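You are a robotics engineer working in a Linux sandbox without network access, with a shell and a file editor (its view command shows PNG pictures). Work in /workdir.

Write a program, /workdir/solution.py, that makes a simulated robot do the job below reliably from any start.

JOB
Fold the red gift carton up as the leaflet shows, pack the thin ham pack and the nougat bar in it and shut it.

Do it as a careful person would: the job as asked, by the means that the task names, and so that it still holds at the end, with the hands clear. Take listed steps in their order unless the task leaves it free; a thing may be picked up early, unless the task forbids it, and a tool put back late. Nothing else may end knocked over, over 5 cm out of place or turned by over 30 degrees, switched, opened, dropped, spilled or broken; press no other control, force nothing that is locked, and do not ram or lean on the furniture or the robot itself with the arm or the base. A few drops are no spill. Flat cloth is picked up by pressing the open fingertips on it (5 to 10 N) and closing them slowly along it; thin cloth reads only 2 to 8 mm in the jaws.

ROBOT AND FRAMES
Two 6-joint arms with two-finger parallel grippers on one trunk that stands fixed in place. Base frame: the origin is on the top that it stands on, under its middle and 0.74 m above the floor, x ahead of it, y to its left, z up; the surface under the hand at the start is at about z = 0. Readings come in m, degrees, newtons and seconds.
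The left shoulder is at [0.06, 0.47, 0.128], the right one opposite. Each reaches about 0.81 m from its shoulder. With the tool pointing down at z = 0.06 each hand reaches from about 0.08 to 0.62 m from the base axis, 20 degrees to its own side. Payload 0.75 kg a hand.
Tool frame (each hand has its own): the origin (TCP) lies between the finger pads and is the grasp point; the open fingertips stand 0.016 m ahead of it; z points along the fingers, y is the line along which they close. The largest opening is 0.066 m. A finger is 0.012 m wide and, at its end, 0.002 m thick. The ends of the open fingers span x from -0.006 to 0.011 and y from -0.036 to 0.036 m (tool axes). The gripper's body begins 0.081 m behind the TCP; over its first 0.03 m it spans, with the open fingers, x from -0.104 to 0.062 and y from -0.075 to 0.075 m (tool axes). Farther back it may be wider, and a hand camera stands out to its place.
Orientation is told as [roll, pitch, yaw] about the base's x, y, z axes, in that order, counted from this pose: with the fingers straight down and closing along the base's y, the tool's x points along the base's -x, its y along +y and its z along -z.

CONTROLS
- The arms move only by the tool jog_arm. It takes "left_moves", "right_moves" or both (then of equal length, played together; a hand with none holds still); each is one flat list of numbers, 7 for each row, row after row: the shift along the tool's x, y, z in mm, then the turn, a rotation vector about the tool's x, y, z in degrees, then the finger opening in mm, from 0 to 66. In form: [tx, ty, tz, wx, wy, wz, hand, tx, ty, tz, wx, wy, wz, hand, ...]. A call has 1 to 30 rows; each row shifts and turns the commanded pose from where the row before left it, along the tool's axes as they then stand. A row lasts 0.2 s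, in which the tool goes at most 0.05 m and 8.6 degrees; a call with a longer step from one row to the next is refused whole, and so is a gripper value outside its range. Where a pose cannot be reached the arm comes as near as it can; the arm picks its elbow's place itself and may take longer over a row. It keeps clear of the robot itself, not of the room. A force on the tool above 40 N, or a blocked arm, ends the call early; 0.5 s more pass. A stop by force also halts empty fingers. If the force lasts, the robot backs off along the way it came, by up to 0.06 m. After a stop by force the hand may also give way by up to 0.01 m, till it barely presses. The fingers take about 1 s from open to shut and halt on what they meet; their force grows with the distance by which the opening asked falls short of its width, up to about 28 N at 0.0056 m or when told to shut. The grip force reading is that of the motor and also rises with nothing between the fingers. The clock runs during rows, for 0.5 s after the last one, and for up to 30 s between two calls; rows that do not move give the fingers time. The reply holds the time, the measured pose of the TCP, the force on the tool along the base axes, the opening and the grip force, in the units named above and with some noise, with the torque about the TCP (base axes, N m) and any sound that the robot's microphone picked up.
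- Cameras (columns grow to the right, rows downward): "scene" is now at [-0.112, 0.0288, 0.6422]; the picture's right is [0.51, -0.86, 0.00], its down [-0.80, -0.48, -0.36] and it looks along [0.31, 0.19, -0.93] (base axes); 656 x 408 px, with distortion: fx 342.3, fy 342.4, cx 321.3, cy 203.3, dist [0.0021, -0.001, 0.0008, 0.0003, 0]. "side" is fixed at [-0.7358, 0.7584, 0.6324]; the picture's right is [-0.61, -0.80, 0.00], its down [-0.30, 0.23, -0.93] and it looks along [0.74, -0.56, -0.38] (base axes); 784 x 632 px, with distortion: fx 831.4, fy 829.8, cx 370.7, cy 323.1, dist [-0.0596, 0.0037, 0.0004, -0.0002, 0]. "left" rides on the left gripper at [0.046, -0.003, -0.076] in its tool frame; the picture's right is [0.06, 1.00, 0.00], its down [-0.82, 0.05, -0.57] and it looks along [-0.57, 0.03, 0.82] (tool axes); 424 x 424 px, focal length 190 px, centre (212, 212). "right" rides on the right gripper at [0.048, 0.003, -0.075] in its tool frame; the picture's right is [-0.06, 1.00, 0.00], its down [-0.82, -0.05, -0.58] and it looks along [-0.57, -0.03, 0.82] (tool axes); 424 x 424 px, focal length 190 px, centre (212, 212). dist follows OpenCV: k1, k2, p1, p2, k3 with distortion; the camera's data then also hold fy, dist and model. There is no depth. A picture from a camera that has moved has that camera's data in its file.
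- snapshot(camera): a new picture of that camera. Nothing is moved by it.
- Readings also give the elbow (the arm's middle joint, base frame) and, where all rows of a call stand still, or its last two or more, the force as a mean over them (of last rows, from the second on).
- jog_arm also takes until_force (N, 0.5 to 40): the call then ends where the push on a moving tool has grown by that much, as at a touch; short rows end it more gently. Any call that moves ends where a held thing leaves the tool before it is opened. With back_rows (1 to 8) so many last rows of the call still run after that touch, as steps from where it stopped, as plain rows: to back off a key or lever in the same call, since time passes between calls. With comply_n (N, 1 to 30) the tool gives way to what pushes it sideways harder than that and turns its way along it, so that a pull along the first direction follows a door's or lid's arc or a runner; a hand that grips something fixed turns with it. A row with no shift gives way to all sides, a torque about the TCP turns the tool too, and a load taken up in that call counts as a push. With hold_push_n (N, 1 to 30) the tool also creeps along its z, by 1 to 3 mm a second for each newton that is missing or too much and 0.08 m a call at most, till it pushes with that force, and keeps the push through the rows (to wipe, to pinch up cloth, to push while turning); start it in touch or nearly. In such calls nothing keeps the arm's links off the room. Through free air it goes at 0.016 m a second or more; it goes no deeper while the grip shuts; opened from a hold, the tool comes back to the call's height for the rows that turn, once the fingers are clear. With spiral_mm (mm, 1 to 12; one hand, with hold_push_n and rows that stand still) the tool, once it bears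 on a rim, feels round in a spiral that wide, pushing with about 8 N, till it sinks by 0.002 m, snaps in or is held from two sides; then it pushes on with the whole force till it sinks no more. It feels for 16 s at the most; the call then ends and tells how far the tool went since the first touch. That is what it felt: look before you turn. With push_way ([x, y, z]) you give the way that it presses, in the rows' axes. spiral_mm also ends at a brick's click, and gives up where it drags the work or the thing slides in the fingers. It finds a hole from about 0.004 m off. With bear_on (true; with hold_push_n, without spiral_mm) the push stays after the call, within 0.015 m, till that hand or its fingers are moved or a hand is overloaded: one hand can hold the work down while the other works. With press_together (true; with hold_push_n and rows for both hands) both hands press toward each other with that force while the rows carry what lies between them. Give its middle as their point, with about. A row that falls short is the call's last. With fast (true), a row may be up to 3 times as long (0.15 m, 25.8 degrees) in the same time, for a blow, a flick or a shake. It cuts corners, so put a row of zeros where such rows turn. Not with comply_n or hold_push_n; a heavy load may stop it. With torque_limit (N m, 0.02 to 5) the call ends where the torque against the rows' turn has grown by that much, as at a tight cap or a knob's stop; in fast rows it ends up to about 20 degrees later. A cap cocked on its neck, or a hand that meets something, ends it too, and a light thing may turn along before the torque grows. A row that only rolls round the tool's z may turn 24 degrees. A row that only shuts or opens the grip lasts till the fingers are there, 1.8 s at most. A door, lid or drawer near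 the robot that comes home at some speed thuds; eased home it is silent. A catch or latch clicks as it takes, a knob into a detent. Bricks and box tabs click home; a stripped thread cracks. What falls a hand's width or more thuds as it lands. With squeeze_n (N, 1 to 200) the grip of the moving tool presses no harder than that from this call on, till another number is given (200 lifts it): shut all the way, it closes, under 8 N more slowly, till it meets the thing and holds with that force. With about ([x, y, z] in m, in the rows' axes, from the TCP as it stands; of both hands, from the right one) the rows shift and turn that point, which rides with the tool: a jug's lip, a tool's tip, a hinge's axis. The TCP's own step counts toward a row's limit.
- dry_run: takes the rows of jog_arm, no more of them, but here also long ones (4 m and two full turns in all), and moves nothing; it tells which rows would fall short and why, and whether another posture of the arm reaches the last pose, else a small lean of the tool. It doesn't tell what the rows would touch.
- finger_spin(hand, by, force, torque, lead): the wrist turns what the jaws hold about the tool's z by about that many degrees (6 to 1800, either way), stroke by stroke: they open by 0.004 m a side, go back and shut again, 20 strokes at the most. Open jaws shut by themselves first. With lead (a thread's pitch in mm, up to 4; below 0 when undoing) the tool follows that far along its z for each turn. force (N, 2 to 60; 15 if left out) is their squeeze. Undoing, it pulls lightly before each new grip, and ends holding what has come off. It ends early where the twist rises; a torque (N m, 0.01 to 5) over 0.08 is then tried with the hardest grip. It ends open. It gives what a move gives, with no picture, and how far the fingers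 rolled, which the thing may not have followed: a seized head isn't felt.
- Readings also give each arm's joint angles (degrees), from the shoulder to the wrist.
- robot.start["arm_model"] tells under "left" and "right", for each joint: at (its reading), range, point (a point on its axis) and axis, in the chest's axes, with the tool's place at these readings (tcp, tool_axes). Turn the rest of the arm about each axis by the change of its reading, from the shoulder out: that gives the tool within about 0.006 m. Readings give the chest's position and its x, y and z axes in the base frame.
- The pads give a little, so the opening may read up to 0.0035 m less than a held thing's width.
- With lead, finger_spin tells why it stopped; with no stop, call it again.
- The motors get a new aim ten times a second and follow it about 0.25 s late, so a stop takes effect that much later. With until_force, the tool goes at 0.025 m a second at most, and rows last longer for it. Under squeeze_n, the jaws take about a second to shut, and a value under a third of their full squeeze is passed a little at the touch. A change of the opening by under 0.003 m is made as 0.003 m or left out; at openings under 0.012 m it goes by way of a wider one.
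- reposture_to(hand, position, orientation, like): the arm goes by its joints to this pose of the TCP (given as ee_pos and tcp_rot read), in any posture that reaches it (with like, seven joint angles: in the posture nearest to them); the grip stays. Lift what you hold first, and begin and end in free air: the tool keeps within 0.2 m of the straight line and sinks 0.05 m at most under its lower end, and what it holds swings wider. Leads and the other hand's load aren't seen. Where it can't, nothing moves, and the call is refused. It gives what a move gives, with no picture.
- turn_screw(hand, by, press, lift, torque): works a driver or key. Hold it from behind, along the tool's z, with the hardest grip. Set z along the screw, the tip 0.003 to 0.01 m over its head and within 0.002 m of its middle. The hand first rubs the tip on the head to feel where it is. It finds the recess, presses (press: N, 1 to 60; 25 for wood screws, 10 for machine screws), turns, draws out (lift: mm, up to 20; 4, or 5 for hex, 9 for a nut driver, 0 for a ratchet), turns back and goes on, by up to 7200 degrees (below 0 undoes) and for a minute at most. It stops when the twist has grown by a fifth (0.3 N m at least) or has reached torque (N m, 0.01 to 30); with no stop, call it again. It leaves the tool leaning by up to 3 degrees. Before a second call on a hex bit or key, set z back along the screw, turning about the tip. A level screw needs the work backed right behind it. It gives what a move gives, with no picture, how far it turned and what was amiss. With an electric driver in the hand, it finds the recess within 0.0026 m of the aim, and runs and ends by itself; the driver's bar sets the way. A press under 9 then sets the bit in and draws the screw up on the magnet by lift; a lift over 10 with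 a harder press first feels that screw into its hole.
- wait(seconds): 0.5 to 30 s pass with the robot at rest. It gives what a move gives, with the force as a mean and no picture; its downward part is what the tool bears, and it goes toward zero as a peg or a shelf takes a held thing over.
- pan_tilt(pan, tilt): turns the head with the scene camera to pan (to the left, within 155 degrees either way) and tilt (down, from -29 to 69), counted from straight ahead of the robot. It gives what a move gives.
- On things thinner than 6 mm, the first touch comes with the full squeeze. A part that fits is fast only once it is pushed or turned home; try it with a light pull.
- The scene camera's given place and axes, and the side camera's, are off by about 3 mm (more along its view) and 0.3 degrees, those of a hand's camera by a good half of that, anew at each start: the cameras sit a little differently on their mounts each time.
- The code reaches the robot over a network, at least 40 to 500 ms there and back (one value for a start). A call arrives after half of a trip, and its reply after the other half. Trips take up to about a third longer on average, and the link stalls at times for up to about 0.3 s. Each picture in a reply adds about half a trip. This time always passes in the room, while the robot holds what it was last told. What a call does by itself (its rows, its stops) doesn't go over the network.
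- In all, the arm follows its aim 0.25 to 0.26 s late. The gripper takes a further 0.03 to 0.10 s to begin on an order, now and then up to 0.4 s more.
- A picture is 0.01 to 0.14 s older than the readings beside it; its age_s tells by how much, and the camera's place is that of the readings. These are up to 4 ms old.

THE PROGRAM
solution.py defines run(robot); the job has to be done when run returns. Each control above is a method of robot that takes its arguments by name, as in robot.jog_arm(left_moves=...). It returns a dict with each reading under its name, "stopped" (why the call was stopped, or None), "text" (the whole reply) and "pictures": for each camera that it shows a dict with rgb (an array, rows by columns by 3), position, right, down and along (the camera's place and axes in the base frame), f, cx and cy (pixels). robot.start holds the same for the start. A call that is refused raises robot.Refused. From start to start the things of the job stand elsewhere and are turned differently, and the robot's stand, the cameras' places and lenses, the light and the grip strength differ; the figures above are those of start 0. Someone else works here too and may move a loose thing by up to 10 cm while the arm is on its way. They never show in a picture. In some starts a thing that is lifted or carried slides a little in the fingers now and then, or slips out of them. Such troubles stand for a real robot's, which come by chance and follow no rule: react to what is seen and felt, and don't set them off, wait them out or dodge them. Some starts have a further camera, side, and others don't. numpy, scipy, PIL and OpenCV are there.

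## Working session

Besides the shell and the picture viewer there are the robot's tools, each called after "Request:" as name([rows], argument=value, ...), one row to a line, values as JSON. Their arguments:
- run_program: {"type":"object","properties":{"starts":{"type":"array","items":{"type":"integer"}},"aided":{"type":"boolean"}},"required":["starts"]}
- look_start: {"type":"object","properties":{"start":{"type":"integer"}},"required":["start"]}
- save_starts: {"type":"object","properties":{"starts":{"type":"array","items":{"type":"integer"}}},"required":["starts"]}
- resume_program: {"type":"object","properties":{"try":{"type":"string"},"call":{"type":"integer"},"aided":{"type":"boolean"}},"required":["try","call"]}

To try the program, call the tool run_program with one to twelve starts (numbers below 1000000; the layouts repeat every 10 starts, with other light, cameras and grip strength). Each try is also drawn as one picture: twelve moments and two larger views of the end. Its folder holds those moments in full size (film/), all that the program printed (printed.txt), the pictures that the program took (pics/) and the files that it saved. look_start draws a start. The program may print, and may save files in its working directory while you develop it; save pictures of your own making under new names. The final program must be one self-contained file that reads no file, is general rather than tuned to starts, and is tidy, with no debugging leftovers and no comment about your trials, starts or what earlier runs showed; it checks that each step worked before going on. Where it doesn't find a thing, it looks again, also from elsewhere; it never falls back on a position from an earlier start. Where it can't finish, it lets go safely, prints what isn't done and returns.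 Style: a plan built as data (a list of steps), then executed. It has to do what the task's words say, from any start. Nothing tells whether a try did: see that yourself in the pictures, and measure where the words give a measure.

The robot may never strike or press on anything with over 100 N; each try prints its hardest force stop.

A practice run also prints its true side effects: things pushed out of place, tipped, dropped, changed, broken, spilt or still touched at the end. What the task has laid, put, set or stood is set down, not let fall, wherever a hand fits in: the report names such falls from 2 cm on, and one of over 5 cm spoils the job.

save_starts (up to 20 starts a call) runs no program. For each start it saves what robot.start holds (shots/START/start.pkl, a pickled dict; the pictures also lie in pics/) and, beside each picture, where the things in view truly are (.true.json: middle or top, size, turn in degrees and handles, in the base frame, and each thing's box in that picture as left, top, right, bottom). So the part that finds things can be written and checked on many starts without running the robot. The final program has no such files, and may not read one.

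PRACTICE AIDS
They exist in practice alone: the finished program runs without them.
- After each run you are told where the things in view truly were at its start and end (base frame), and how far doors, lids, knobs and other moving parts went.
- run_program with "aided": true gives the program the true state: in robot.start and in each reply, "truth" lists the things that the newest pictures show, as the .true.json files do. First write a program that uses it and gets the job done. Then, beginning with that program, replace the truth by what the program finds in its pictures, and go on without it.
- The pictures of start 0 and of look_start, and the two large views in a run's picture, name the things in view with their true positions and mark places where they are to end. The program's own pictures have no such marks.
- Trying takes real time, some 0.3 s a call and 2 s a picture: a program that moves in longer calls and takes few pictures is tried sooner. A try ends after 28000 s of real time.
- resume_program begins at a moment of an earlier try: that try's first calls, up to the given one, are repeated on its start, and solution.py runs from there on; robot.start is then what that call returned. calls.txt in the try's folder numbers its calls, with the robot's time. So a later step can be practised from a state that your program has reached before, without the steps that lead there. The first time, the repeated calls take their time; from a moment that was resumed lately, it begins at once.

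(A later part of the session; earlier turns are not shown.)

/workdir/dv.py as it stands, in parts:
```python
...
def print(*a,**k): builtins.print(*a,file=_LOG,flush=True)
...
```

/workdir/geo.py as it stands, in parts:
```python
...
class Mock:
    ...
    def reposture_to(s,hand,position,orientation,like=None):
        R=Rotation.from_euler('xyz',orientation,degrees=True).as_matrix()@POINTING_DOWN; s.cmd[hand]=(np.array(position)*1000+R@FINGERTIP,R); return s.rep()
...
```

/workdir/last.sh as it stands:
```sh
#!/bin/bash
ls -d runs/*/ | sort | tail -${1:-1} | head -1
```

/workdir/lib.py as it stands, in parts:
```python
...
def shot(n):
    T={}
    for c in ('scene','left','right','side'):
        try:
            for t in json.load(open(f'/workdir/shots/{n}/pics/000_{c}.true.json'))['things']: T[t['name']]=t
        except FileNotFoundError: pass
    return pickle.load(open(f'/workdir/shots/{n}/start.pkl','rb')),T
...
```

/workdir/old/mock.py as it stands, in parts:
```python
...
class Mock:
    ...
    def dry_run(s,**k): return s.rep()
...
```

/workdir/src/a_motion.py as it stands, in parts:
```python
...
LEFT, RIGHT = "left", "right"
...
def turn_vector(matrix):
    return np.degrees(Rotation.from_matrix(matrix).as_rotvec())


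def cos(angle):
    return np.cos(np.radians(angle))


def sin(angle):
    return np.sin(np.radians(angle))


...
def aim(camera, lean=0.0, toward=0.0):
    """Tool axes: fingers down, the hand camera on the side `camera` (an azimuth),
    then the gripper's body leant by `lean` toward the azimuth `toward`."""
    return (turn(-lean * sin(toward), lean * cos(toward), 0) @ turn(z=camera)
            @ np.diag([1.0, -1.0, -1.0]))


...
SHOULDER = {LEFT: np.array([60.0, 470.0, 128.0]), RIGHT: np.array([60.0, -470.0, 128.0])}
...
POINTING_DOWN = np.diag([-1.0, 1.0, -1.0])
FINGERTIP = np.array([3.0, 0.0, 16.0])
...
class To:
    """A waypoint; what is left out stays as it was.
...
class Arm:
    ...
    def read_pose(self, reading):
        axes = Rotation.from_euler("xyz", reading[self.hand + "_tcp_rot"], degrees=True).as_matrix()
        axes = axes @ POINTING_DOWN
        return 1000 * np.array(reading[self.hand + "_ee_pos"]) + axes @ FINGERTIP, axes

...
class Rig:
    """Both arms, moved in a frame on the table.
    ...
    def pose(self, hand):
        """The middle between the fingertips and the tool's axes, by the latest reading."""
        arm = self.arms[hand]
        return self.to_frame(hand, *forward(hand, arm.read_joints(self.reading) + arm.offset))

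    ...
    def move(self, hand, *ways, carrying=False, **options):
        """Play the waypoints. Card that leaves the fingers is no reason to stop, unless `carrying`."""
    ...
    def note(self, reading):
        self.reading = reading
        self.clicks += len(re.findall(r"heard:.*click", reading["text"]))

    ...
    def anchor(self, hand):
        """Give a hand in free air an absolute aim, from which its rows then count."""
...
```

```bash
cd /workdir && cat > lg.sh <<'EOF'
#!/bin/bash
# ./lg.sh RUN FROM [TO] [mv] : log of steps FROM..TO, compact
d=$(ls -d /workdir/runs/$1* | head -1); to=${3:-$2}
awk -v a=$2 -v b=$to -v mv=${4:-0} '/^[0-9]+ /{s=$1} s>=a&&s<=b&&(mv||$1!~/^mv/)' $d/log.txt | sed -E 's/^ +//; s/\[ +/[/g; s/ +\]/]/g; s/ +/ /g; s/(look|mv)\[([0-9]+)\.[0-9] c([0-9]+)\]/\1 c\3/; s/<[a-z_]+:[0-9]+//; s/([0-9])\. /\1 /g; s/([0-9])\.\]/\1]/g; s/^mv //; s/; the commanded.*//' | cut -c1-${W:-170}
EOF
chmod +x lg.sh; ./lg.sh 046_start0 2; ./lg.sh 046_start0 13 23 | head -62; ./lg.sh 046_start0 15 15 1 | head -8;  ./lg.sh 046_start0 23 23 1 | head -8
```

```text
2 put the nougat bar aside [107.8 c37 cpu5]
look c38 put_aside:878 err[-2.1 -1.8 0.7] n297/0.99 
find[c39] locate:810 nougat bar r520 0.84 at[100.8 -55.5 70] err[-1.7 2.7 3]
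find[c43] pick:835 nougat bar r120 0.88 at[102.2 -51.7 70] err[2.3 2.9 3]
find[c43] pick:836 nougat bar r8 0.91 at[102 -54.9 68] err[-0.6 1.9 1]
find[c45] pick:835 nougat bar r120 0.33 at[97.9 -94 60] err[36.1 1.1 -4]
find[c45] pick:836 nougat bar r8 0.27 at[98.3 -93.1 64] err[37.1 1.1 0]
find[c47] pick:835 nougat bar r120 0.40 at[91.9 -104.4 60] err[24.2 1.9 -4]
find[c47] pick:836 nougat bar r8 0.34 at[92.3 -105.8 64] err[23.2 0.9 0]
Attempt 1 to put the nougat bar aside failed: the nougat bar isn't where it was.
look c56 put_aside:878 err[-2.2 -1.7 0.7] n297/0.99 
find[c57] locate:810 nougat bar r520 0.83 at[80 -124.5 70] err[0.9 3.8 6]
find[c60] pick:835 nougat bar r120 0.84 at[83.4 -126.5 60] err[0.7 -0.2 -4]
find[c60] pick:836 nougat bar r8 0.92 at[82.1 -127 64] err[-0.3 0.8 0]
find[c62] pick:835 nougat bar r120 0.83 at[82.1 -127 60] err[-0.3 0.8 -4]
find[c62] pick:836 nougat bar r8 0.91 at[82.1 -127 64] err[-0.3 0.8 0]
find[c71] locate:810 nougat bar r520 0.86 at[92 -256 90] err[-1 0 0]
13 lean the lid back [660.3 c238 cpu24]
look c242 hold:1039 err[-3.2 -0.6 0.4] n215/0.95 ~B:89 ~lid:8 Rbe=89
look c244 hold:1045 err[-2.4 -0.5 0.4] n182/0.94 ~B:89 ~lid:9 
look c251 check_fold:1052 err[-2.5 -0.3 0.3] n201/0.95 ~B:89 ~lid:-11 lid=-10 tuck=-3
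look c253 check_fold:1052 err[-2.5 -0.3 0.3] n199/0.94 ~B:89 ~lid:-12 ~tuck:3 
14 fold the left back ear in [701.5 c253 cpu25]
look c254 hold:1045 err[-2.5 -0.2 0.3] n200/0.95 ~B:89 ~lid:-11 
look c261 check_fold:1052 err[-2.8 -1 0.4] n209/0.95 ~B:89 ~lid:-10 ~Lbe:90 Lbe=87
15 fold the left front ear in [722.5 c261 cpu25]
look c262 hold:1045 err[-2.8 -1 0.4] n203/0.95 ~B:89 ~lid:-10 
!! 729.7 jog_arm fold_ear:1145 stopped in row 25 (right hand): the force on the tool passed its limit at 40 N (the readings are from after the stop)
Attempt 1 to fold the left front ear in failed: a move was stopped (stopped in row 25 (right hand): the force on the tool passed its limit at 40 N (the readin).
look c272 hold:1039 err[-2.3 -0.9 0.3] n224/0.93 ~B:90 ~lid:-10 tuck=-1 Lfe=5 moved[6.6 10.7 -5]
look c274 hold:1045 err[-3.1 -0.4 0.3] n195/0.92 ~B:89 ~lid:-10 
look c282 check_fold:1052 err[-2.5 -0.8 0.4] n191/0.92 ~B:89 ~lid:-9 ~Lfe:89 Lfe=88
16 lift the left end flap [778.1 c282 cpu26]
look c283 hold:1045 err[-2.5 -0.9 0.4] n193/0.93 ~B:89 ~lid:-9 
look c290 check_fold:1052 err[-2.7 -0.6 0.4] n196/0.94 ~B:89 ~lid:-9 ~Lt:17 Lo=6 Lt=29 Li=5
17 close the left end [798.1 c290 cpu26]
look c293 hold:1039 err[-2.5 -0.4 0.6] n234/0.95 ~B:90 ~lid:-11 Lo=0 Lt=12
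look c295 hold:1045 err[-2.6 -0.4 0.6] n224/0.93 ~B:90 ~lid:-10 Rt=95 Ri=85
!! 850.7 jog_arm close_end:1202 heard: click 
look c310 check_fold:1052 err[-3 -0.9 0.5] n180/0.92 ~B:90 ~lid:-11 ~Lo:88 Lfe=89 Lbe=89 Lo=90 Lt=95 Li=84
18 fold the left wing [855.5 c310 cpu27]
look c313 hold:1039 err[-2.6 -0.9 0.3] n165/0.91 ~B:90 ~lid:-10 
look c315 hold:1045 err[-2.9 -0.6 0.3] n150/0.91 ~B:90 ~lid:-10 
look c323 check_fold:1052 err[-3.2 -0.3 0.4] n159/0.95 ~B:91 ~lid:-12 ~Lw:96 Lw=94
19 fold the right wing [890.5 c323 cpu28]
look c327 hold:1039 err[-2.8 -0.3 0.5] n178/0.93 ~B:90 ~lid:-10 
look c329 hold:1045 err[-3 -1 0.6] n148/0.91 ~B:90 ~lid:-9 moved[0.9 2 0]
look c337 check_fold:1052 err[-2.1 -0.7 0.8] n151/0.93 ~B:90 ~lid:-11 ~Rw:93 Rw=91
20 fold the tuck flap [931.2 c337 cpu29]
look c338 hold:1045 err[-2.2 -0.7 0.7] n148/0.91 ~B:90 ~lid:-11 
look c346 check_fold:1052 err[-2 -0.5 0.7] n153/0.96 ~B:88 ~lid:-31 lid=-34 tuck=93
look c348 check_fold:1052 err[-2 -0.5 0.8] n151/0.96 ~B:88 ~lid:-32 ~tuck:56 
21 pack the ham [958.6 c348 cpu29]
look c352 pack:1283 err[-3 -0.5 0.5] n188/0.94 ~B:88 ~lid:-30 tuck=53
find[c354] pick:835 ham pack r120 0.83 at[88 256 -90] err[0.1 -6 1]
find[c354] pick:836 ham pack r8 0.86 at[89 255 -90] err[1.1 -5 1]
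find[c356] pick:835 ham pack r120 0.84 at[89 255 -90] err[1.1 -5 1]
find[c356] pick:836 ham pack r8 0.85 at[90 254 -90] err[2.1 -4 1]
look c360 pack:1294 err[-3.3 -0.6 0.4] n196/0.97 ~B:88 ~lid:-30 
look c362 pack:1297 err[-3.3 -0.5 0.5] n131/0.92 ~B:88 ~lid:-31 
find[c363] pack:1300 ham pack r30 0.74 at[312.4 -3.3 -91.5] err[-2.6 -2.7 0.5]
find[c367] lies_inside:1272 ham pack r24 0.76 at[315.7 -2.6 -91.5] err[-1.3 -1.4 1.5]
22 pack the nougat [1011.0 c369 cpu31]
look c372 pack:1283 err[-3.1 -0.6 0.3] n195/0.97 ~B:88 ~lid:-31 moved[-1.8 -5.1 0]
find[c374] pick:835 nougat bar r120 0.88 at[92 -252 90] err[3 0 0]
find[c374] pick:836 nougat bar r8 0.91 at[92 -255 90] err[-0 0 0]
find[c376] pick:835 nougat bar r120 0.87 at[92 -255 90] err[-0 0 0]
find[c376] pick:836 nougat bar r8 0.90 at[92 -254 90] err[1 0 0]
look c380 pack:1294 err[-3.1 -0.7 0.2] n189/0.95 ~B:88 ~lid:-31 
look c382 pack:1297 err[-3.1 -0.7 0.2] n140/0.93 ~B:88 ~lid:-31 
find[c383] pack:1300 nougat bar r30 0.81 at[311.2 -0.8 88.2] err[3.1 1.9 0.2]
find[c387] lies_inside:1272 nougat bar r24 0.85 at[314.9 -1.9 88.2] err[3 1.2 0.2]
23 shut the lid [1050.1 c389 cpu32]
look c392 hold:1039 err[-3 -0.7 0.3] n192/0.96 ~B:87 ~lid:-31 
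look c394 hold:1045 err[-2.1 -0.5 0.4] n187/0.93 ~B:88 ~lid:-29 Lt=93 Li=86 moved[2 0.1 0]
Attempt 1 to shut the lid failed: the holding hand is off its spot.
look c403 hold:1039 err[-3.1 -0.7 0.4] n192/0.95 ~B:88 ~lid:-29 
look c405 hold:1045 err[-2.7 -0.4 0.5] n192/0.94 ~B:88 ~lid:-29 moved[3 0.1 0]
Attempt 2 to shut the lid failed: the holding hand is off its spot.
15 fold the left front ear in [722.5 c261 cpu25]
look c262 hold:1045 err[-2.8 -1 0.4] n203/0.95 ~B:89 ~lid:-10 
!! 729.7 jog_arm fold_ear:1145 stopped in row 25 (right hand): the force on the tool passed its limit at 40 N (the readings are from after the stop)
Attempt 1 to fold the left front ear in failed: a move was stopped (stopped in row 25 (right hand): the force on the tool passed its limit at 40 N (the readin).
c264 withdraw:1389 l to[104 -61 6] e[0.6 -0.8 2.9] F[1 0 -4] w58.1 
c265 withdraw:1391 l to[152 -59 52] e[1.2 -0.5 4.6] F[-3 2 -2] w58.1 
c267 park:690 l to[340 10 190] e[-0.3 -1.6 0] F[-0 -1 -2] w58.1 
c268 release:1023 r to[120 -50 100] e[-6.1 -0 7.3] F[-4 -0 0] w0.0 
23 shut the lid [1050.1 c389 cpu32]
c390 rest:1028 l to[200 -45 115] e[0.7 -2.7 1] F[0 0 2] w65.0 
c391 hold:1037 l to[140 -40 100] e[0.9 -3.5 -1.3] F[-0 1 1] w0.0 
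look c392 hold:1039 err[-3 -0.7 0.3] n192/0.96 ~B:87 ~lid:-31 
c393 hold:1042 l to[83 -5 59] e[13.4 -12.8 -34.3] F[1 0 0] w0.0 
look c394 hold:1045 err[-2.1 -0.5 0.4] n187/0.93 ~B:88 ~lid:-29 Lt=93 Li=86 moved[2 0.1 0]
Attempt 1 to shut the lid failed: the holding hand is off its spot.
c395 withdraw:1389 r to[334 18 190] e[1.1 -1.5 -2.7] F[-2 1 -0] w49.8 
```

```bash
cd /workdir && ./lg.sh 046_start4 1 16 | grep -v "hold:"; ./lg.sh 046_start4 17 17 1 | head -22; ./lg.sh 046_start1 1 3
```

```text
1 calibrate roughly [11.9 c6 cpu1]
look c7 calibrate:754 err[-2.7 2.8 0] n294/0.98 
look c35 calibrate:757 err[-2.7 2.9 0] n294/0.98 
off [-1.2 0.5 -1 3.6 0.6 -1.8] [0.7 0.1 -0 0.2 -2.7 -1] [-0.3 -1.3 -0 -0.1 -0 0] [1.1 -1.1 -1.9 -0.1 -0.2 0] [1.1 0.6 4.6 -0.2 -0.3 0.4]
2 put the nougat bar aside [102.2 c35 cpu4]
look c36 put_aside:878 err[1 -1.9 0.5] n295/0.99 
find[c37] locate:810 nougat bar r520 0.87 at[289.8 -132.8 -20] err[3.1 4.9 4]
find[c40] pick:835 nougat bar r120 0.83 at[289.8 -132.8 -20] err[3.1 4.9 4]
find[c40] pick:836 nougat bar r8 0.90 at[290.7 -133.2 -24] err[4.1 4.9 0]
find[c42] pick:835 nougat bar r120 0.83 at[290.7 -133.2 -20] err[4.1 4.9 4]
find[c42] pick:836 nougat bar r8 0.90 at[290.7 -133.2 -24] err[4.1 4.9 0]
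find[c51] locate:810 nougat bar r520 0.92 at[88 -256 90] err[1 -5 0]
3 put the ham pack aside [135.4 c51 cpu7]
look c52 put_aside:878 err[1 -1.9 0.5] n296/0.99 
find[c53] locate:810 ham pack r520 0.80 at[260 524 -90] err[0.7 -5 -3]
4 slide the blank between the arms [135.4 c53 cpu9]
look c54 slide_blank:967 err[1 -1.9 0.5] n295/0.99 
look c59 slide_blank:988 err[2.4 -3.5 0.5] n267/0.98 moved[-225.3 -193.2 0]
look c62 slide_blank:988 err[2.6 -2.6 0.5] n215/0.93 moved[109.4 -9.9 -14]
look c67 slide_blank:988 err[2.6 -1.6 0.2] n240/0.96 moved[-112 125.1 -26]
look c72 slide_blank:988 err[4.1 -0.4 0.1] n248/0.94 moved[115.6 -152.5 -17]
look c78 slide_blank:988 err[2.9 0.6 0.6] n225/0.97 moved[-74.5 188.1 -18]
look c84 slide_blank:988 err[5 0.6 0.6] n267/0.99 moved[106.4 -200.5 -1]
look c90 slide_blank:988 err[3 1.4 0.1] n212/0.94 moved[-74.7 178.8 -16]
look c96 slide_blank:988 err[4.3 2.1 0.8] n265/0.98 moved[75.6 -158.3 -4]
look c102 slide_blank:988 err[2 2.1 0.8] n202/0.94 moved[-169.2 120.6 -13]
look c108 slide_blank:988 err[2.6 3.1 0.5] n266/0.99 moved[143.1 -53.9 -5]
look c114 slide_blank:988 err[2.1 2.7 0.3] n248/0.98 moved[-96.4 -21.3 -10]
look c119 slide_blank:988 err[2.3 3.8 -0.1] n265/0.99 moved[99.1 40.8 -4]
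look c125 slide_blank:988 err[0.1 3 0.3] n232/0.97 moved[-141.7 -25.8 -22]
look c131 slide_blank:988 err[0.1 3.9 0.3] n265/1.00 moved[94.9 69.5 -6]
look c137 slide_blank:988 err[-0.1 3.5 0.1] n232/0.97 moved[-44.4 -42.4 -4]
look c143 slide_blank:988 err[-0.4 3.2 0.6] n253/0.99 moved[2.1 43.5 -6]
Attempt 1 to slide the blank between the arms failed: the blank doesn't come to the work place.
look c151 slide_blank:967 err[-0.4 3.2 0.6] n294/1.00 
look c157 slide_blank:988 err[-0.4 3.1 -0.1] n196/0.98 moved[-5.8 -35.6 -2]
5 calibrate finely [482.9 c159 cpu19]
look c160 calibrate:754 err[-0.4 3 -0.1] n292/0.99 
look c210 calibrate:757 err[-0.4 3 -0.1] n293/0.99 
off [-0.8 0.1 -0.4 3.5 0.4 -1.6] [0.8 0.2 -0.1 0.2 -2.7 -1.3] [-0.1 -0.6 -1.7 -0 -0 -0] [1 -0.8 -0.1 -0 -0.1 0] [1.9 1.4 4 -0.2 -0.3 0.7]
6 crease the back wall's hinge [634.2 c210 cpu26]
look c221 check_fold:1052 err[-4.1 3.9 0.3] n160/0.95 ~floor:11 B=11 Lo=2 Ro=2 moved[0.1 2 0] tilt=11
7 raise the front wall [665.7 c221 cpu26]
look c226 raise_front_wall:1099 err[-3.6 4.5 0.7] n181/0.95 ~B:10 F=20
look c232 check_fold:1052 err[-3.6 4.3 0.9] n281/0.93 ~B:11 ~F:63 F=86 Lfe=-10 Lo=0 Rfe=-10 Ro=0
8 raise the back wall [700.5 c232 cpu27]
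look c251 check_fold:1052 err[-3.6 3.9 0.7] n244/0.87 ~B:80 ~lid:12 B=81 lid=11 Lt=2
9 fold the right back ear in [763.9 c251 cpu28]
look c263 check_fold:1052 err[-3.2 3.4 0.8] n237/0.92 ~B:79 ~lid:7 ~Rbe:87 B=77 Rbe=88
10 fold the right front ear in [792.7 c263 cpu28]
look c271 check_fold:1052 err[-3.1 3.6 0.8] n230/0.93 ~B:79 ~lid:7 ~Rfe:89 F=78 Rfe=90
11 lift the right end flap [809.6 c271 cpu29]
look c279 check_fold:1052 err[-3.1 3.9 0.8] n231/0.93 ~B:79 ~lid:7 ~Rt:17 Rt=6 Ri=15
12 close the right end [828.0 c279 cpu29]
!! 877.7 jog_arm close_end:1202 heard: click 
look c299 check_fold:1052 err[-4 4 1.2] n171/0.83 ~B:89 ~lid:9 ~Ro:89 F=88 B=88 Ro=90 Rt=83 Ri=96
13 lean the lid back [882.0 c299 cpu30]
look c312 check_fold:1052 err[-3.5 4.5 1.1] n198/0.95 ~B:87 ~lid:-7 lid=-8 tuck=-5
look c314 check_fold:1052 err[-3.5 4.4 1] n197/0.95 ~B:89 ~lid:-11 ~tuck:5 
14 fold the left back ear in [920.7 c314 cpu30]
look c322 check_fold:1052 err[-3.7 4.5 1] n209/0.94 ~B:90 ~lid:-9 ~Lbe:89 Lbe=87
15 fold the left front ear in [939.9 c322 cpu31]
look c330 check_fold:1052 err[-3.7 4.8 1.1] n209/0.97 ~B:90 ~lid:-9 ~Lfe:89 Lfe=89
16 lift the left end flap [957.6 c330 cpu31]
look c338 check_fold:1052 err[-3.5 4 1.2] n206/0.96 ~B:90 ~lid:-10 ~Lt:19 Lo=6 Lt=32 Li=5
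17 close the left end [976.7 c338 cpu32]
c339 release:1023 r to[120 -50 100] e[-2.6 0.1 -1.4] F[-3 1 -0] w0.0 
c340 hold:1037 r to[130 -40 100] e[-1.6 0.6 -3.6] F[-1 1 1] w0.0 
look c341 hold:1039 err[-2.9 4.2 1.3] n242/0.96 ~B:90 ~lid:-9 Lo=0 Lt=14
c342 hold:1042 r to[74 -5 59] e[-2.6 -4.2 -0.2] F[2 -0 28] w0.0 
look c343 hold:1045 err[-3 4.2 1.2] n236/0.96 ~B:90 ~lid:-10 tuck=-1 Rbe=90 Rt=95 Ri=86
c344 close_end:1187 l to[165 0 20] e[0.1 0.5 1.1] F[2 -1 -1] w51.3 
c345 close_end:1189 l to[54 -1 94] e[1.8 1.5 0.5] F[5 -1 -1] w31.7 
c346 close_end:1191 l to[45 0 58] e[-1.8 0.7 3.8] F[-5 3 1] w0.0 
c347 close_end:1193 l to[77 0 65] e[-0.9 1.4 3.1] F[-5 2 2] w61.9 
c348 close_end:1194 l to[66 1 45] e[-0.3 1.5 3.8] F[6 -2 3] w49.0 
!! 1007.5 jog_arm close_end:1195 stopped in row 8 (left hand): the held thing left the tool
c350 close_end:1195 l to[75 0 13] e[-7.2 3.5 10.9] F[0 1 2] w28.8 
c351 close_end:1197 l to[82 -0 14] e[-8.5 2.8 11.6] F[-1 0 -1] w19.3 
c352 close_end:1198 l to[82 -0 14] e[-7.6 1.1 10.6] F[0 1 2] w19.1 
c353 close_end:1199 l to[130 -50 100] e[-2.2 2.2 6.4] F[-2 1 -1] w27.6 
c355 close_end:1202 l to[74 -5 59] e[0.2 -2.3 2.5] F[3 -1 19] w0.0 
c356 close_end:1204 l to[130 -40 100] e[-1.7 0.4 6] F[-2 1 -1] w0.0 
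c357 rest:1028 l to[200 -45 115] e[-2.3 0.1 4.4] F[-2 2 -0] w66.0 
Attempt 1 to close the left end failed: the left end hasn't clicked home.
c358 withdraw:1389 l to[200 -45 115] e[-2.2 -0.2 4.4] F[-2 2 -0] w66.0 
c359 withdraw:1391 l to[244 -45 167] e[-1.6 0.3 4.7] F[-1 -1 -1] w66.0 
1 calibrate roughly [18.6 c7 cpu1]
look c8 calibrate:754 err[-4.5 -2.8 0.2] n288/0.94 
look c36 calibrate:757 err[-4.5 -2.8 0.2] n292/0.95 
off [-0.2 0.3 -0.1 -0 -1.5 -2.1] [-0.4 -0.3 0.1 0.7 -0.6 -4.8] [1 -0.1 -1.3 -0.1 -0.1 -0] [2.7 -0.9 -1 -0.1 -0.3 -0] [2.8 0.7 -1.5 -0.3 0.1 -0.5]
2 put the nougat bar aside [104.2 c36 cpu5]
look c37 put_aside:878 err[-3 3.1 -0.3] n304/0.99 
find[c38] locate:810 nougat bar r520 0.89 at[87.8 -176.9 40] err[-1 0.8 3]
find[c41] pick:835 nougat bar r120 0.84 at[93.4 -177.4 40] err[3.2 -3 3]
find[c41] pick:836 nougat bar r8 0.90 at[92.6 -178 36] err[2.2 -3 -1]
find[c43] pick:835 nougat bar r120 0.84 at[92.6 -178 40] err[2.2 -3 3]
find[c43] pick:836 nougat bar r8 0.90 at[92.6 -178 36] err[2.2 -3 -1]
find[c52] locate:810 nougat bar r520 0.92 at[28 -188 90] err[1 -2 -1]
3 put the ham pack aside [134.7 c52 cpu8]
look c53 put_aside:878 err[-3 3.1 -0.3] n303/0.98 
find[c54] locate:810 ham pack r520 0.86 at[175.2 355.6 -170] err[-5.5 -0.4 -3]
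find[c57] pick:835 ham pack r120 0.80 at[175.2 355.6 -170] err[-5.5 -0.4 -3]
find[c57] pick:836 ham pack r8 0.85 at[174.8 353.4 -166] err[-4.5 1.7 1]
!! 145.0 jog_arm pick:833 left hand out of reach, approached as far as the arm can: row 4 (row 4: the arm would meet the robot's body; short by 0.01 m and 1.0 degrees) 
find[c59] pick:835 ham pack r120 0.77 at[174.8 353.4 -170] err[-4.5 1.7 -3]
find[c59] pick:836 ham pack r8 0.83 at[174.8 353.4 -166] err[-4.5 1.7 1]
!! 146.4 jog_arm pick:848 left hand out of reach, approached as far as the arm can: row 2 (row 2: the arm would meet the robot's body; short by 0.01 m and 0.0 degrees) 
Attempt 1 to put the ham pack aside failed: the ham pack isn't in the hand.
look c69 put_aside:878 err[-3 3.2 -0.3] n303/0.98 
find[c70] locate:810 ham pack r520 0.86 at[175.2 355.6 -170] err[-5.5 -0.4 -3]
find[c73] pick:835 ham pack r120 0.79 at[175.2 355.6 -170] err[-5.5 -0.4 -3]
find[c73] pick:836 ham pack r8 0.84 at[174.8 353.4 -166] err[-4.5 1.7 1]
!! 173.2 jog_arm pick:833 left hand out of reach, approached as far as the arm can: row 4 (row 4: the arm would meet the robot's body; short by 0.011 m and 1.0 degrees) 
find[c75] pick:835 ham pack r120 0.77 at[174.8 353.4 -170] err[-4.5 1.7 -3]
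find[c75] pick:836 ham pack r8 0.83 at[174.8 353.4 -166] err[-4.5 1.7 1]
!! 174.6 jog_arm pick:848 left hand out of reach, approached as far as the arm can: row 2 (row 2: the arm would meet the robot's body; short by 0.01 m and 0.0 degrees) 
Attempt 2 to put the ham pack aside failed: the ham pack isn't in the hand.
look c85 put_aside:878 err[-3 3.1 -0.3] n305/0.99 
find[c89] locate:810 ham pack r520 0.49 at[561.9 143.5 100] err[-334.5 293.3 -93]
find[c92] locate:810 ham pack r520 0.59 at[624.1 92.6 110] err[-383.7 356.8 -83]
find[c95] locate:810 ham pack r520 0.60 at[175.9 351.6 -170] err[-5.3 3.6 -3]
find[c98] locate:810 ham pack r520 0.57 at[554.5 520.8 -100] err[-412.1 -76.1 67]
find[c101] locate:810 ham pack r520 0.34 at[302 -426.7 -20] err[47 790.3 147]
find[c104] locate:810 ham pack r520 0.58 at[561.6 515.5 80] err[-417.9 -69.3 -113]
Attempt 3 to put the ham pack aside failed: the ham pack isn't seen.
look c111 put_aside:878 err[-3 3.1 -0.3] n303/0.98 
find[c115] locate:810 ham pack r520 0.49 at[561.9 143.5 100] err[-334.5 293.3 -93]
find[c118] locate:810 ham pack r520 0.58 at[624.1 92.6 110] err[-383.7 356.8 -83]
find[c121] locate:810 ham pack r520 0.59 at[175.9 351.6 -170] err[-5.3 3.6 -3]
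find[c124] locate:810 ham pack r520 0.57 at[554.5 520.8 -100] err[-412.1 -76.1 67]
find[c127] locate:810 ham pack r520 0.34 at[299.4 -423.9 -30] err[48.9 787 137]
find[c130] locate:810 ham pack r520 0.58 at[575.5 525.2 -100] err[-433.7 -75.6 67]
Attempt 4 to put the ham pack aside failed: the ham pack isn't seen.
NOT DONE from put the ham pack aside
```

```bash
cd /workdir && for s in 0 4; do echo == $s; ./lg.sh 046_start$s 6 19 1 | grep -E "to\[(30 -77|30 -76|177 -18|82 -0 14|10 12 3|74 -0 3|74 0 3|-5 70 3|75 0 13|45 -?0 58|66 1 45)" | head -24; done; ./lg.sh 046_start4 17 17 1 | sed -n '22,30p'; python - <<'EOF'
from lib import *
for n in range(10):
    T=shot(n)[1]; t=T.get('gift box leaflet'); print(n,t and (t['centre'],t['yaw']),end='; ')
EOF
```

```text
== 0
c153 hold:1042 l to[-5 70 3] e[-0.9 -0.1 4.1] F[3 -1 32] w0.0 
c155 crease_back_hinge:1076 r to[30 -77 3] e[0.4 0.8 0.8] F[6 -15 6] w41.0 
c175 hold:1042 l to[10 12 3] e[-0.3 -1.5 2.1] F[0 -1 32] w0.0 
c194 hold:1042 l to[10 12 3] e[2 -0.6 2.2] F[4 -4 37] w0.0 
c213 lift_end_flap:1164 r to[177 -18 3] e[-0.2 -1.9 0.4] F[11 -3 3] w40.3 
c222 hold:1042 l to[74 0 3] e[0.9 -0.1 2.3] F[-0 -1 29] w0.0 
c226 close_end:1191 r to[45 -0 58] e[-1.5 0.8 3.4] F[-5 3 1] w0.0 
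c228 close_end:1194 r to[66 1 45] e[-0.8 1.1 3.6] F[2 -2 2] w49.8 
c229 close_end:1195 r to[75 0 13] e[1.1 0.6 2.1] F[-0 0 2] w29.3 
c230 close_end:1197 r to[82 -0 14] e[0.7 0.6 0.5] F[-5 3 -3] w8.7 
c231 close_end:1198 r to[82 -0 14] e[0.9 -0.4 0.1] F[-4 3 3] w8.7 
c243 hold:1042 r to[10 12 3] e[1.7 1.3 1.6] F[2 -1 32] w0.0 
c273 hold:1042 r to[10 12 3] e[0.2 -1.2 1.5] F[5 -4 28] w0.4 
c285 lift_end_flap:1164 l to[177 -18 3] e[-1.6 -2 0.5] F[11 -4 8] w40.7 
c298 close_end:1191 l to[45 0 58] e[-1.4 -0.6 2.5] F[-4 1 1] w0.0 
c300 close_end:1194 l to[66 1 45] e[-0.5 0.6 1.5] F[4 -1 2] w49.4 
c301 close_end:1195 l to[75 0 13] e[-1.5 -2.1 0.1] F[0 -0 2] w28.9 
c302 close_end:1197 l to[82 -0 14] e[-0.1 -1.9 -0.8] F[-4 2 -2] w8.7 
c303 close_end:1198 l to[82 -0 14] e[-0.2 -2.4 -1] F[-6 3 3] w8.7 
c314 hold:1042 r to[10 12 3] e[0.7 -1.3 1.6] F[2 -3 34] w0.0 
c328 hold:1042 l to[10 12 3] e[-1.5 -2.1 2.5] F[-0 -0 31] w0.0 
== 4
c214 hold:1042 l to[-5 70 3] e[-0.8 0.2 4.2] F[1 0 31] w0.0 
c216 crease_back_hinge:1076 r to[30 -77 3] e[-1.5 0.9 0.2] F[5 -15 8] w41.2 
c236 hold:1042 l to[10 12 3] e[-0.2 0.3 1.8] F[2 -4 34] w0.0 
c255 hold:1042 l to[10 12 3] e[-0.1 0.1 2.2] F[2 -1 31] w0.0 
c274 lift_end_flap:1164 r to[177 -18 3] e[-0.8 0.3 0.3] F[14 -5 12] w40.5 
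c283 hold:1042 l to[74 -0 3] e[-2 0.4 4.6] F[-0 -1 29] w0.0 
c287 close_end:1191 r to[45 -0 58] e[-2 1.9 1.9] F[-4 3 1] w0.0 
c289 close_end:1194 r to[66 1 45] e[-1.4 1.8 1.3] F[4 -2 2] w48.8 
c290 close_end:1195 r to[75 0 13] e[2.8 3.2 -1.5] F[0 0 1] w30.4 
c291 close_end:1197 r to[82 -0 14] e[-0.1 -1.5 -4.3] F[-4 2 -4] w9.0 
c292 close_end:1198 r to[82 -0 14] e[0.4 -3.1 -4.2] F[-3 1 -0] w9.0 
c304 hold:1042 r to[10 12 3] e[-1.1 0 1.2] F[1 -2 30] w0.0 
c333 lift_end_flap:1164 l to[177 -18 3] e[-0.3 -2.1 1.4] F[11 -3 4] w40.7 
c346 close_end:1191 l to[45 0 58] e[-1.8 0.7 3.8] F[-5 3 1] w0.0 
c348 close_end:1194 l to[66 1 45] e[-0.3 1.5 3.8] F[6 -2 3] w49.0 
c350 close_end:1195 l to[75 0 13] e[-7.2 3.5 10.9] F[0 1 2] w28.8 
c351 close_end:1197 l to[82 -0 14] e[-8.5 2.8 11.6] F[-1 0 -1] w19.3 
c352 close_end:1198 l to[82 -0 14] e[-7.6 1.1 10.6] F[0 1 2] w19.1 
c371 close_end:1191 l to[45 0 58] e[-0.5 -0.7 -1.5] F[-4 1 -1] w0.0 
c373 close_end:1194 l to[66 1 45] e[-0.3 1.1 -0.7] F[3 0 0] w49.0 
c374 close_end:1195 l to[75 0 13] e[3.5 10.4 3.3] F[8 1 4] w29.0 
c395 close_end:1191 l to[45 0 58] e[-0 -0.8 -1.7] F[-3 1 -2] w0.0 
c397 close_end:1194 l to[66 1 45] e[-0.5 0.6 0.7] F[3 -1 1] w49.0 
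c398 close_end:1195 l to[75 0 13] e[5.2 10.2 2.1] F[7 -1 3] w29.2 
c359 withdraw:1391 l to[244 -45 167] e[-1.6 0.3 4.7] F[-1 -1 -1] w66.0 
c361 park:690 l to[340 10 190] e[-0.1 0.5 0.3] F[1 -3 -2] w66.0 
c362 release:1023 r to[130 -40 100] e[-8.2 9.7 30.8] F[-3 3 -1] w0.0 
c364 park:690 r to[340 10 190] e[-0.3 -0.8 0.3] F[0 0 -2] w0.0 
c365 hold:1037 r to[130 -40 100] e[0.9 -1 0.2] F[-1 2 1] w0.0 
look c366 hold:1039 err[-3.3 4.4 0.7] n166/0.81 ~B:91 ~lid:-10 Lo=51 Lt=55 Li=36 Rt=93 moved[-1.7 -23.9 -2]
c367 hold:1042 r to[74 -5 59] e[0.6 -2.7 -0.3] F[1 1 23] w0.0 
look c368 hold:1045 err[-3.3 4.7 0.4] n155/0.79 ~B:91 ~lid:-10 Rt=95 moved[2 -1.1 1]
c369 close_end:1187 l to[165 -0 20] e[0.6 0.1 -0.4] F[3 -3 0] w50.8 
0 ([0.626, 0.24, 0.133], -75.0); 1 None; 2 ([0.611, 0.295, 0.133], -78.0); 3 None; 4 None; 5 None; 6 None; 7 None; 8 None; 9 None; 
```

```bash
cd /workdir && cat src/a_motion.py > solution.py && cat >> solution.py <<'EOF'
def run(robot):
    np.set_printoptions(precision=1,suppress=True,linewidth=200)
    L=open('log.txt','w'); P=lambda *a:print(*a,file=L,flush=True)
    r=Rig(robot); r.anchor(LEFT); r.anchor(RIGHT)
    def dry(hand,tip,axes):
        tip0,axes0=r.arms[hand].sent; c0=tip0-axes0@FINGERTIP
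        row=[*(axes0.T@(np.array(tip)-axes@FINGERTIP-c0)),*turn_vector(axes0.T@axes),66]
        try: return robot.dry_run(**{hand+'_moves':[float(v) for v in row]})
        except robot.Refused as e: return dict(text='REFUSED '+str(e))
    r.move(LEFT,To((220,380,150),aim(160),free=True))
    x=dry(LEFT,(230,380,10),aim(160)); P(x.keys(),x['text'],x.get('stopped'))
    x=dry(LEFT,(175,353,8),aim(193)); P(x.keys(),x['text'],x.get('stopped'))
    for d in (100,120,140,160,180,200):
        for rel in (0,30,60,85):
            o=''
            for lean in (0,10,20,30,40):
                p=SHOULDER[LEFT][:2]+d*np.array([cos(-30),sin(-30)]); cam=150+rel
                t=dry(LEFT,(*p,8),aim(cam,lean,cam+180))['text']; o+=' X' if 'short' in t or 'REF' in t else ' .'
            P(d,rel,o)
    r.move(RIGHT,To((300,-150,60),aim(-90),0,free=True),To((300,-150,3),speed=50),To(push=(0,0,-22)))
    def show(t): P(t,r.reading['time_s'],r.pose(RIGHT)[0],r.reading['right_wrist_force'],r.reading['stopped'])
    show('pressed'); r.move(RIGHT,To(push=(0,0,-15))); show('eased')
    def repos(tip,axes,hand=RIGHT): r.note(robot.reposture_to(hand=hand, position=list((tip - axes @ FINGERTIP) / 1000),orientation=list(Rotation.from_matrix(axes @ POINTING_DOWN).as_euler("xyz", degrees=True)),like=list(r.reading[hand + "_joint angles"])))
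    try:
        repos(*r.arms[RIGHT].sent); show('repos same'); repos(*r.arms[RIGHT].read_pose(r.reading)); show('repos measured'); repos(*r.arms[RIGHT].sent); show('repos pressed'); P(r.reading['text'][:200])
    except robot.Refused as e: P('REF',e)
    r.move(RIGHT,To(push=(0,0,0)),To((300,-150,60))); show('up')
EOF
```

```text
(no output)
```

Request:
run_program(starts=[3], aided=true)

```text
start 3: the program ran to its end; ended at 45 s after 131 calls; force stops 0; side effects: none; picture: runs/047_start3/film.png
truly, at the start (base frame, m): red gift carton middle [0.29, 0.275, 0.002], turned -149.0 degrees; thin ham pack middle [0.204, 0.503, 0.009], turned -162.0 degrees; red gift carton inside top [0.292, 0.271, 0.003], turned -149.0 degrees; nougat bar middle [0.098, -0.103, 0.008], turned 176.0 degrees; barrel lid middle [0.31, -0.405, 0.014], turned -90.0 degrees; sealing ring middle [0.31, -0.49, 0.005], turned -90.0 degrees; nozzle holder middle [0.312, -0.572, 0.016], turned -80.0 degrees; round nozzle middle [0.215, -0.437, 0.029], turned -90.0 degrees; star nozzle middle [0.215, -0.502, 0.029], turned -90.0 degrees; red gift carton front wall middle [0.253, 0.334, 0.002], turned to 0.0 degrees (shut 90.0, open 0.0); red gift carton left front ear middle [0.34, 0.386, 0.002], turned to -0.0 degrees (shut 90.0, open 0.0); nozzle block middle [0.215, -0.532, 0.027], turned -90.0 degrees; flat nozzle middle [0.215, -0.567, 0.029], turned -90.0 degrees; red gift carton left outer wall middle [0.386, 0.333, 0.002], turned to -0.0 degrees (shut 90.0, open 0.0); red gift carton left wall top middle [0.411, 0.349, 0.002], turned to -0.0 degrees (shut 90.0, open 0.0); red gift carton left inner wall middle [0.436, 0.364, 0.002], turned to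 -0.0 degrees (shut 90.0, open 0.0)
truly, at the end (base frame, m): red gift carton middle [0.29, 0.275, 0.002], turned -149.0 degrees; thin ham pack middle [0.204, 0.503, 0.009], turned -162.0 degrees; red gift carton inside top [0.292, 0.271, 0.003], turned -149.0 degrees; nougat bar middle [0.098, -0.103, 0.008], turned 176.0 degrees; red gift carton front wall middle [0.253, 0.334, 0.002], turned to 0.0 degrees (shut 90.0, open 0.0); red gift carton right front ear middle [0.168, 0.281, 0.002], turned to -0.0 degrees (shut 90.0, open 0.0); red gift carton left front ear middle [0.34, 0.386, 0.002], turned to -0.0 degrees (shut 90.0, open 0.0); red gift carton right outer wall middle [0.193, 0.216, 0.002], turned to -0.0 degrees (shut 90.0, open 0.0); red gift carton left outer wall middle [0.386, 0.333, 0.002], turned to -0.0 degrees (shut 90.0, open 0.0); red gift carton right wall top middle [0.168, 0.201, 0.002], turned to -0.0 degrees (shut 90.0, open 0.0); red gift carton left wall top middle [0.411, 0.349, 0.002], turned to -0.0 degrees (shut 90.0, open 0.0); red gift carton back wall middle [0.326, 0.215, 0.002], turned to -0.0 degrees (shut 90.0, open 0.0); barrel lid middle [0.31, -0.405, 0.014], turned -90.0 degrees; red gift carton right inner wall middle [0.143, 0.186, 0.002], turned to -0.0 degrees (shut 90.0, open 0.0); red gift carton right lid wing middle [0.282, 0.108, 0.002], turned to 0.0 degrees (shut 90.0, open 0.0); red gift carton left inner wall middle [0.436, 0.364, 0.002], turned to -0.0 degrees (shut 90.0, open 0.0)
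truly, parts that move: red gift carton front wall turns from 90 (shut) to 0 (open) degrees: 0 at the start, 0 to 0 on the way, 0 at the end; red gift carton left front ear turns from 90 (shut) to 0 (open) degrees: -0 at the start, -0 to -0 on the way, -0 at the end; red gift carton left outer wall turns from 90 (shut) to 0 (open) degrees: -0 at the start, -0 to -0 on the way, -0 at the end; red gift carton left wall top turns from 90 (shut) to 0 (open) degrees: -0 at the start, -0 to -0 on the way, -0 at the end; red gift carton left inner wall turns from 90 (shut) to 0 (open) degrees: -0 at the start, -0 to -0 on the way, -0 at the end; red gift carton right front ear turns from 90 (shut) to 0 (open) degrees: -0 at the start, -0 to -0 on the way, -0 at the end; red gift carton right outer wall turns from 90 (shut) to 0 (open) degrees: -0 at the start, -0 to -0 on the way, -0 at the end; red gift carton right wall top turns from 90 (shut) to 0 (open) degrees: -0 at the start, -0 to -0 on the way, -0 at the end
```

```bash
cd /workdir && cat $(./last.sh)/log.txt | cut -c1-500
```

```text
dict_keys(['stopped', 'text', 'every row is in reach', 'truth', 'pictures']) every row is in reach None
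dict_keys(['stopped', 'text', 'left hand would fall short', 'truth', 'pictures']) left hand would fall short: row 1 (row 1: the arm would meet the robot's body; short by 0.029 m and 7.0 degrees; no clear posture reaches the last pose from here; it does with the tool turned by [-7.0, 29.0, 0.0] degrees about the base axes) None
100 0  X X X X X
100 30  X X X X X
100 60  X X X X X
100 85  X X X X X
120 0  X . . . .
120 30  X X X X .
120 60  X X X X X
120 85  X X X X X
140 0  . . . . .
140 30  X X . . .
140 60  X X X X X
140 85  X X X X X
160 0  . . . . .
160 30  . . . . .
160 60  X X . . .
160 85  X X X X X
180 0  . . . . .
180 30  . . . . .
180 60  . . . . .
180 85  . . . . .
200 0  . . . . .
200 30  . . . . .
200 60  . . . . .
200 85  . . . . .
pressed 39.5 [ 297.8 -150.7   -1.7] [1.6, 0.6, 20.3] None
eased 40.5 [ 297.8 -150.7   -1.7] [0.8, -0.3, 15.6] None
repos same 41.4 [ 297.8 -150.7   -1.7] [1.1, 0.4, 16.3] None
repos measured 42.3 [ 297.8 -150.7   -1.6] [-0.4, -0.7, 10.2] None
repos pressed 43.3 [ 297.8 -150.7   -1.7] [2.6, 1.6, 13.8] None
time_s: 43.3
left_ee_pos: [0.2211, 0.3777, 0.1645]
left_tcp_rot: [0.0, 0.4, -20.4]
left_wrist_force: [0.2, -0.6, 0.1]
left_wrist_torque: [0.02, -0.01, 0.06]
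left_gripper_width: 0.0659
left_gripper_for
up 45.2 [ 298.6 -148.8   59.7] [0.3, -0.8, -2.4] None
```

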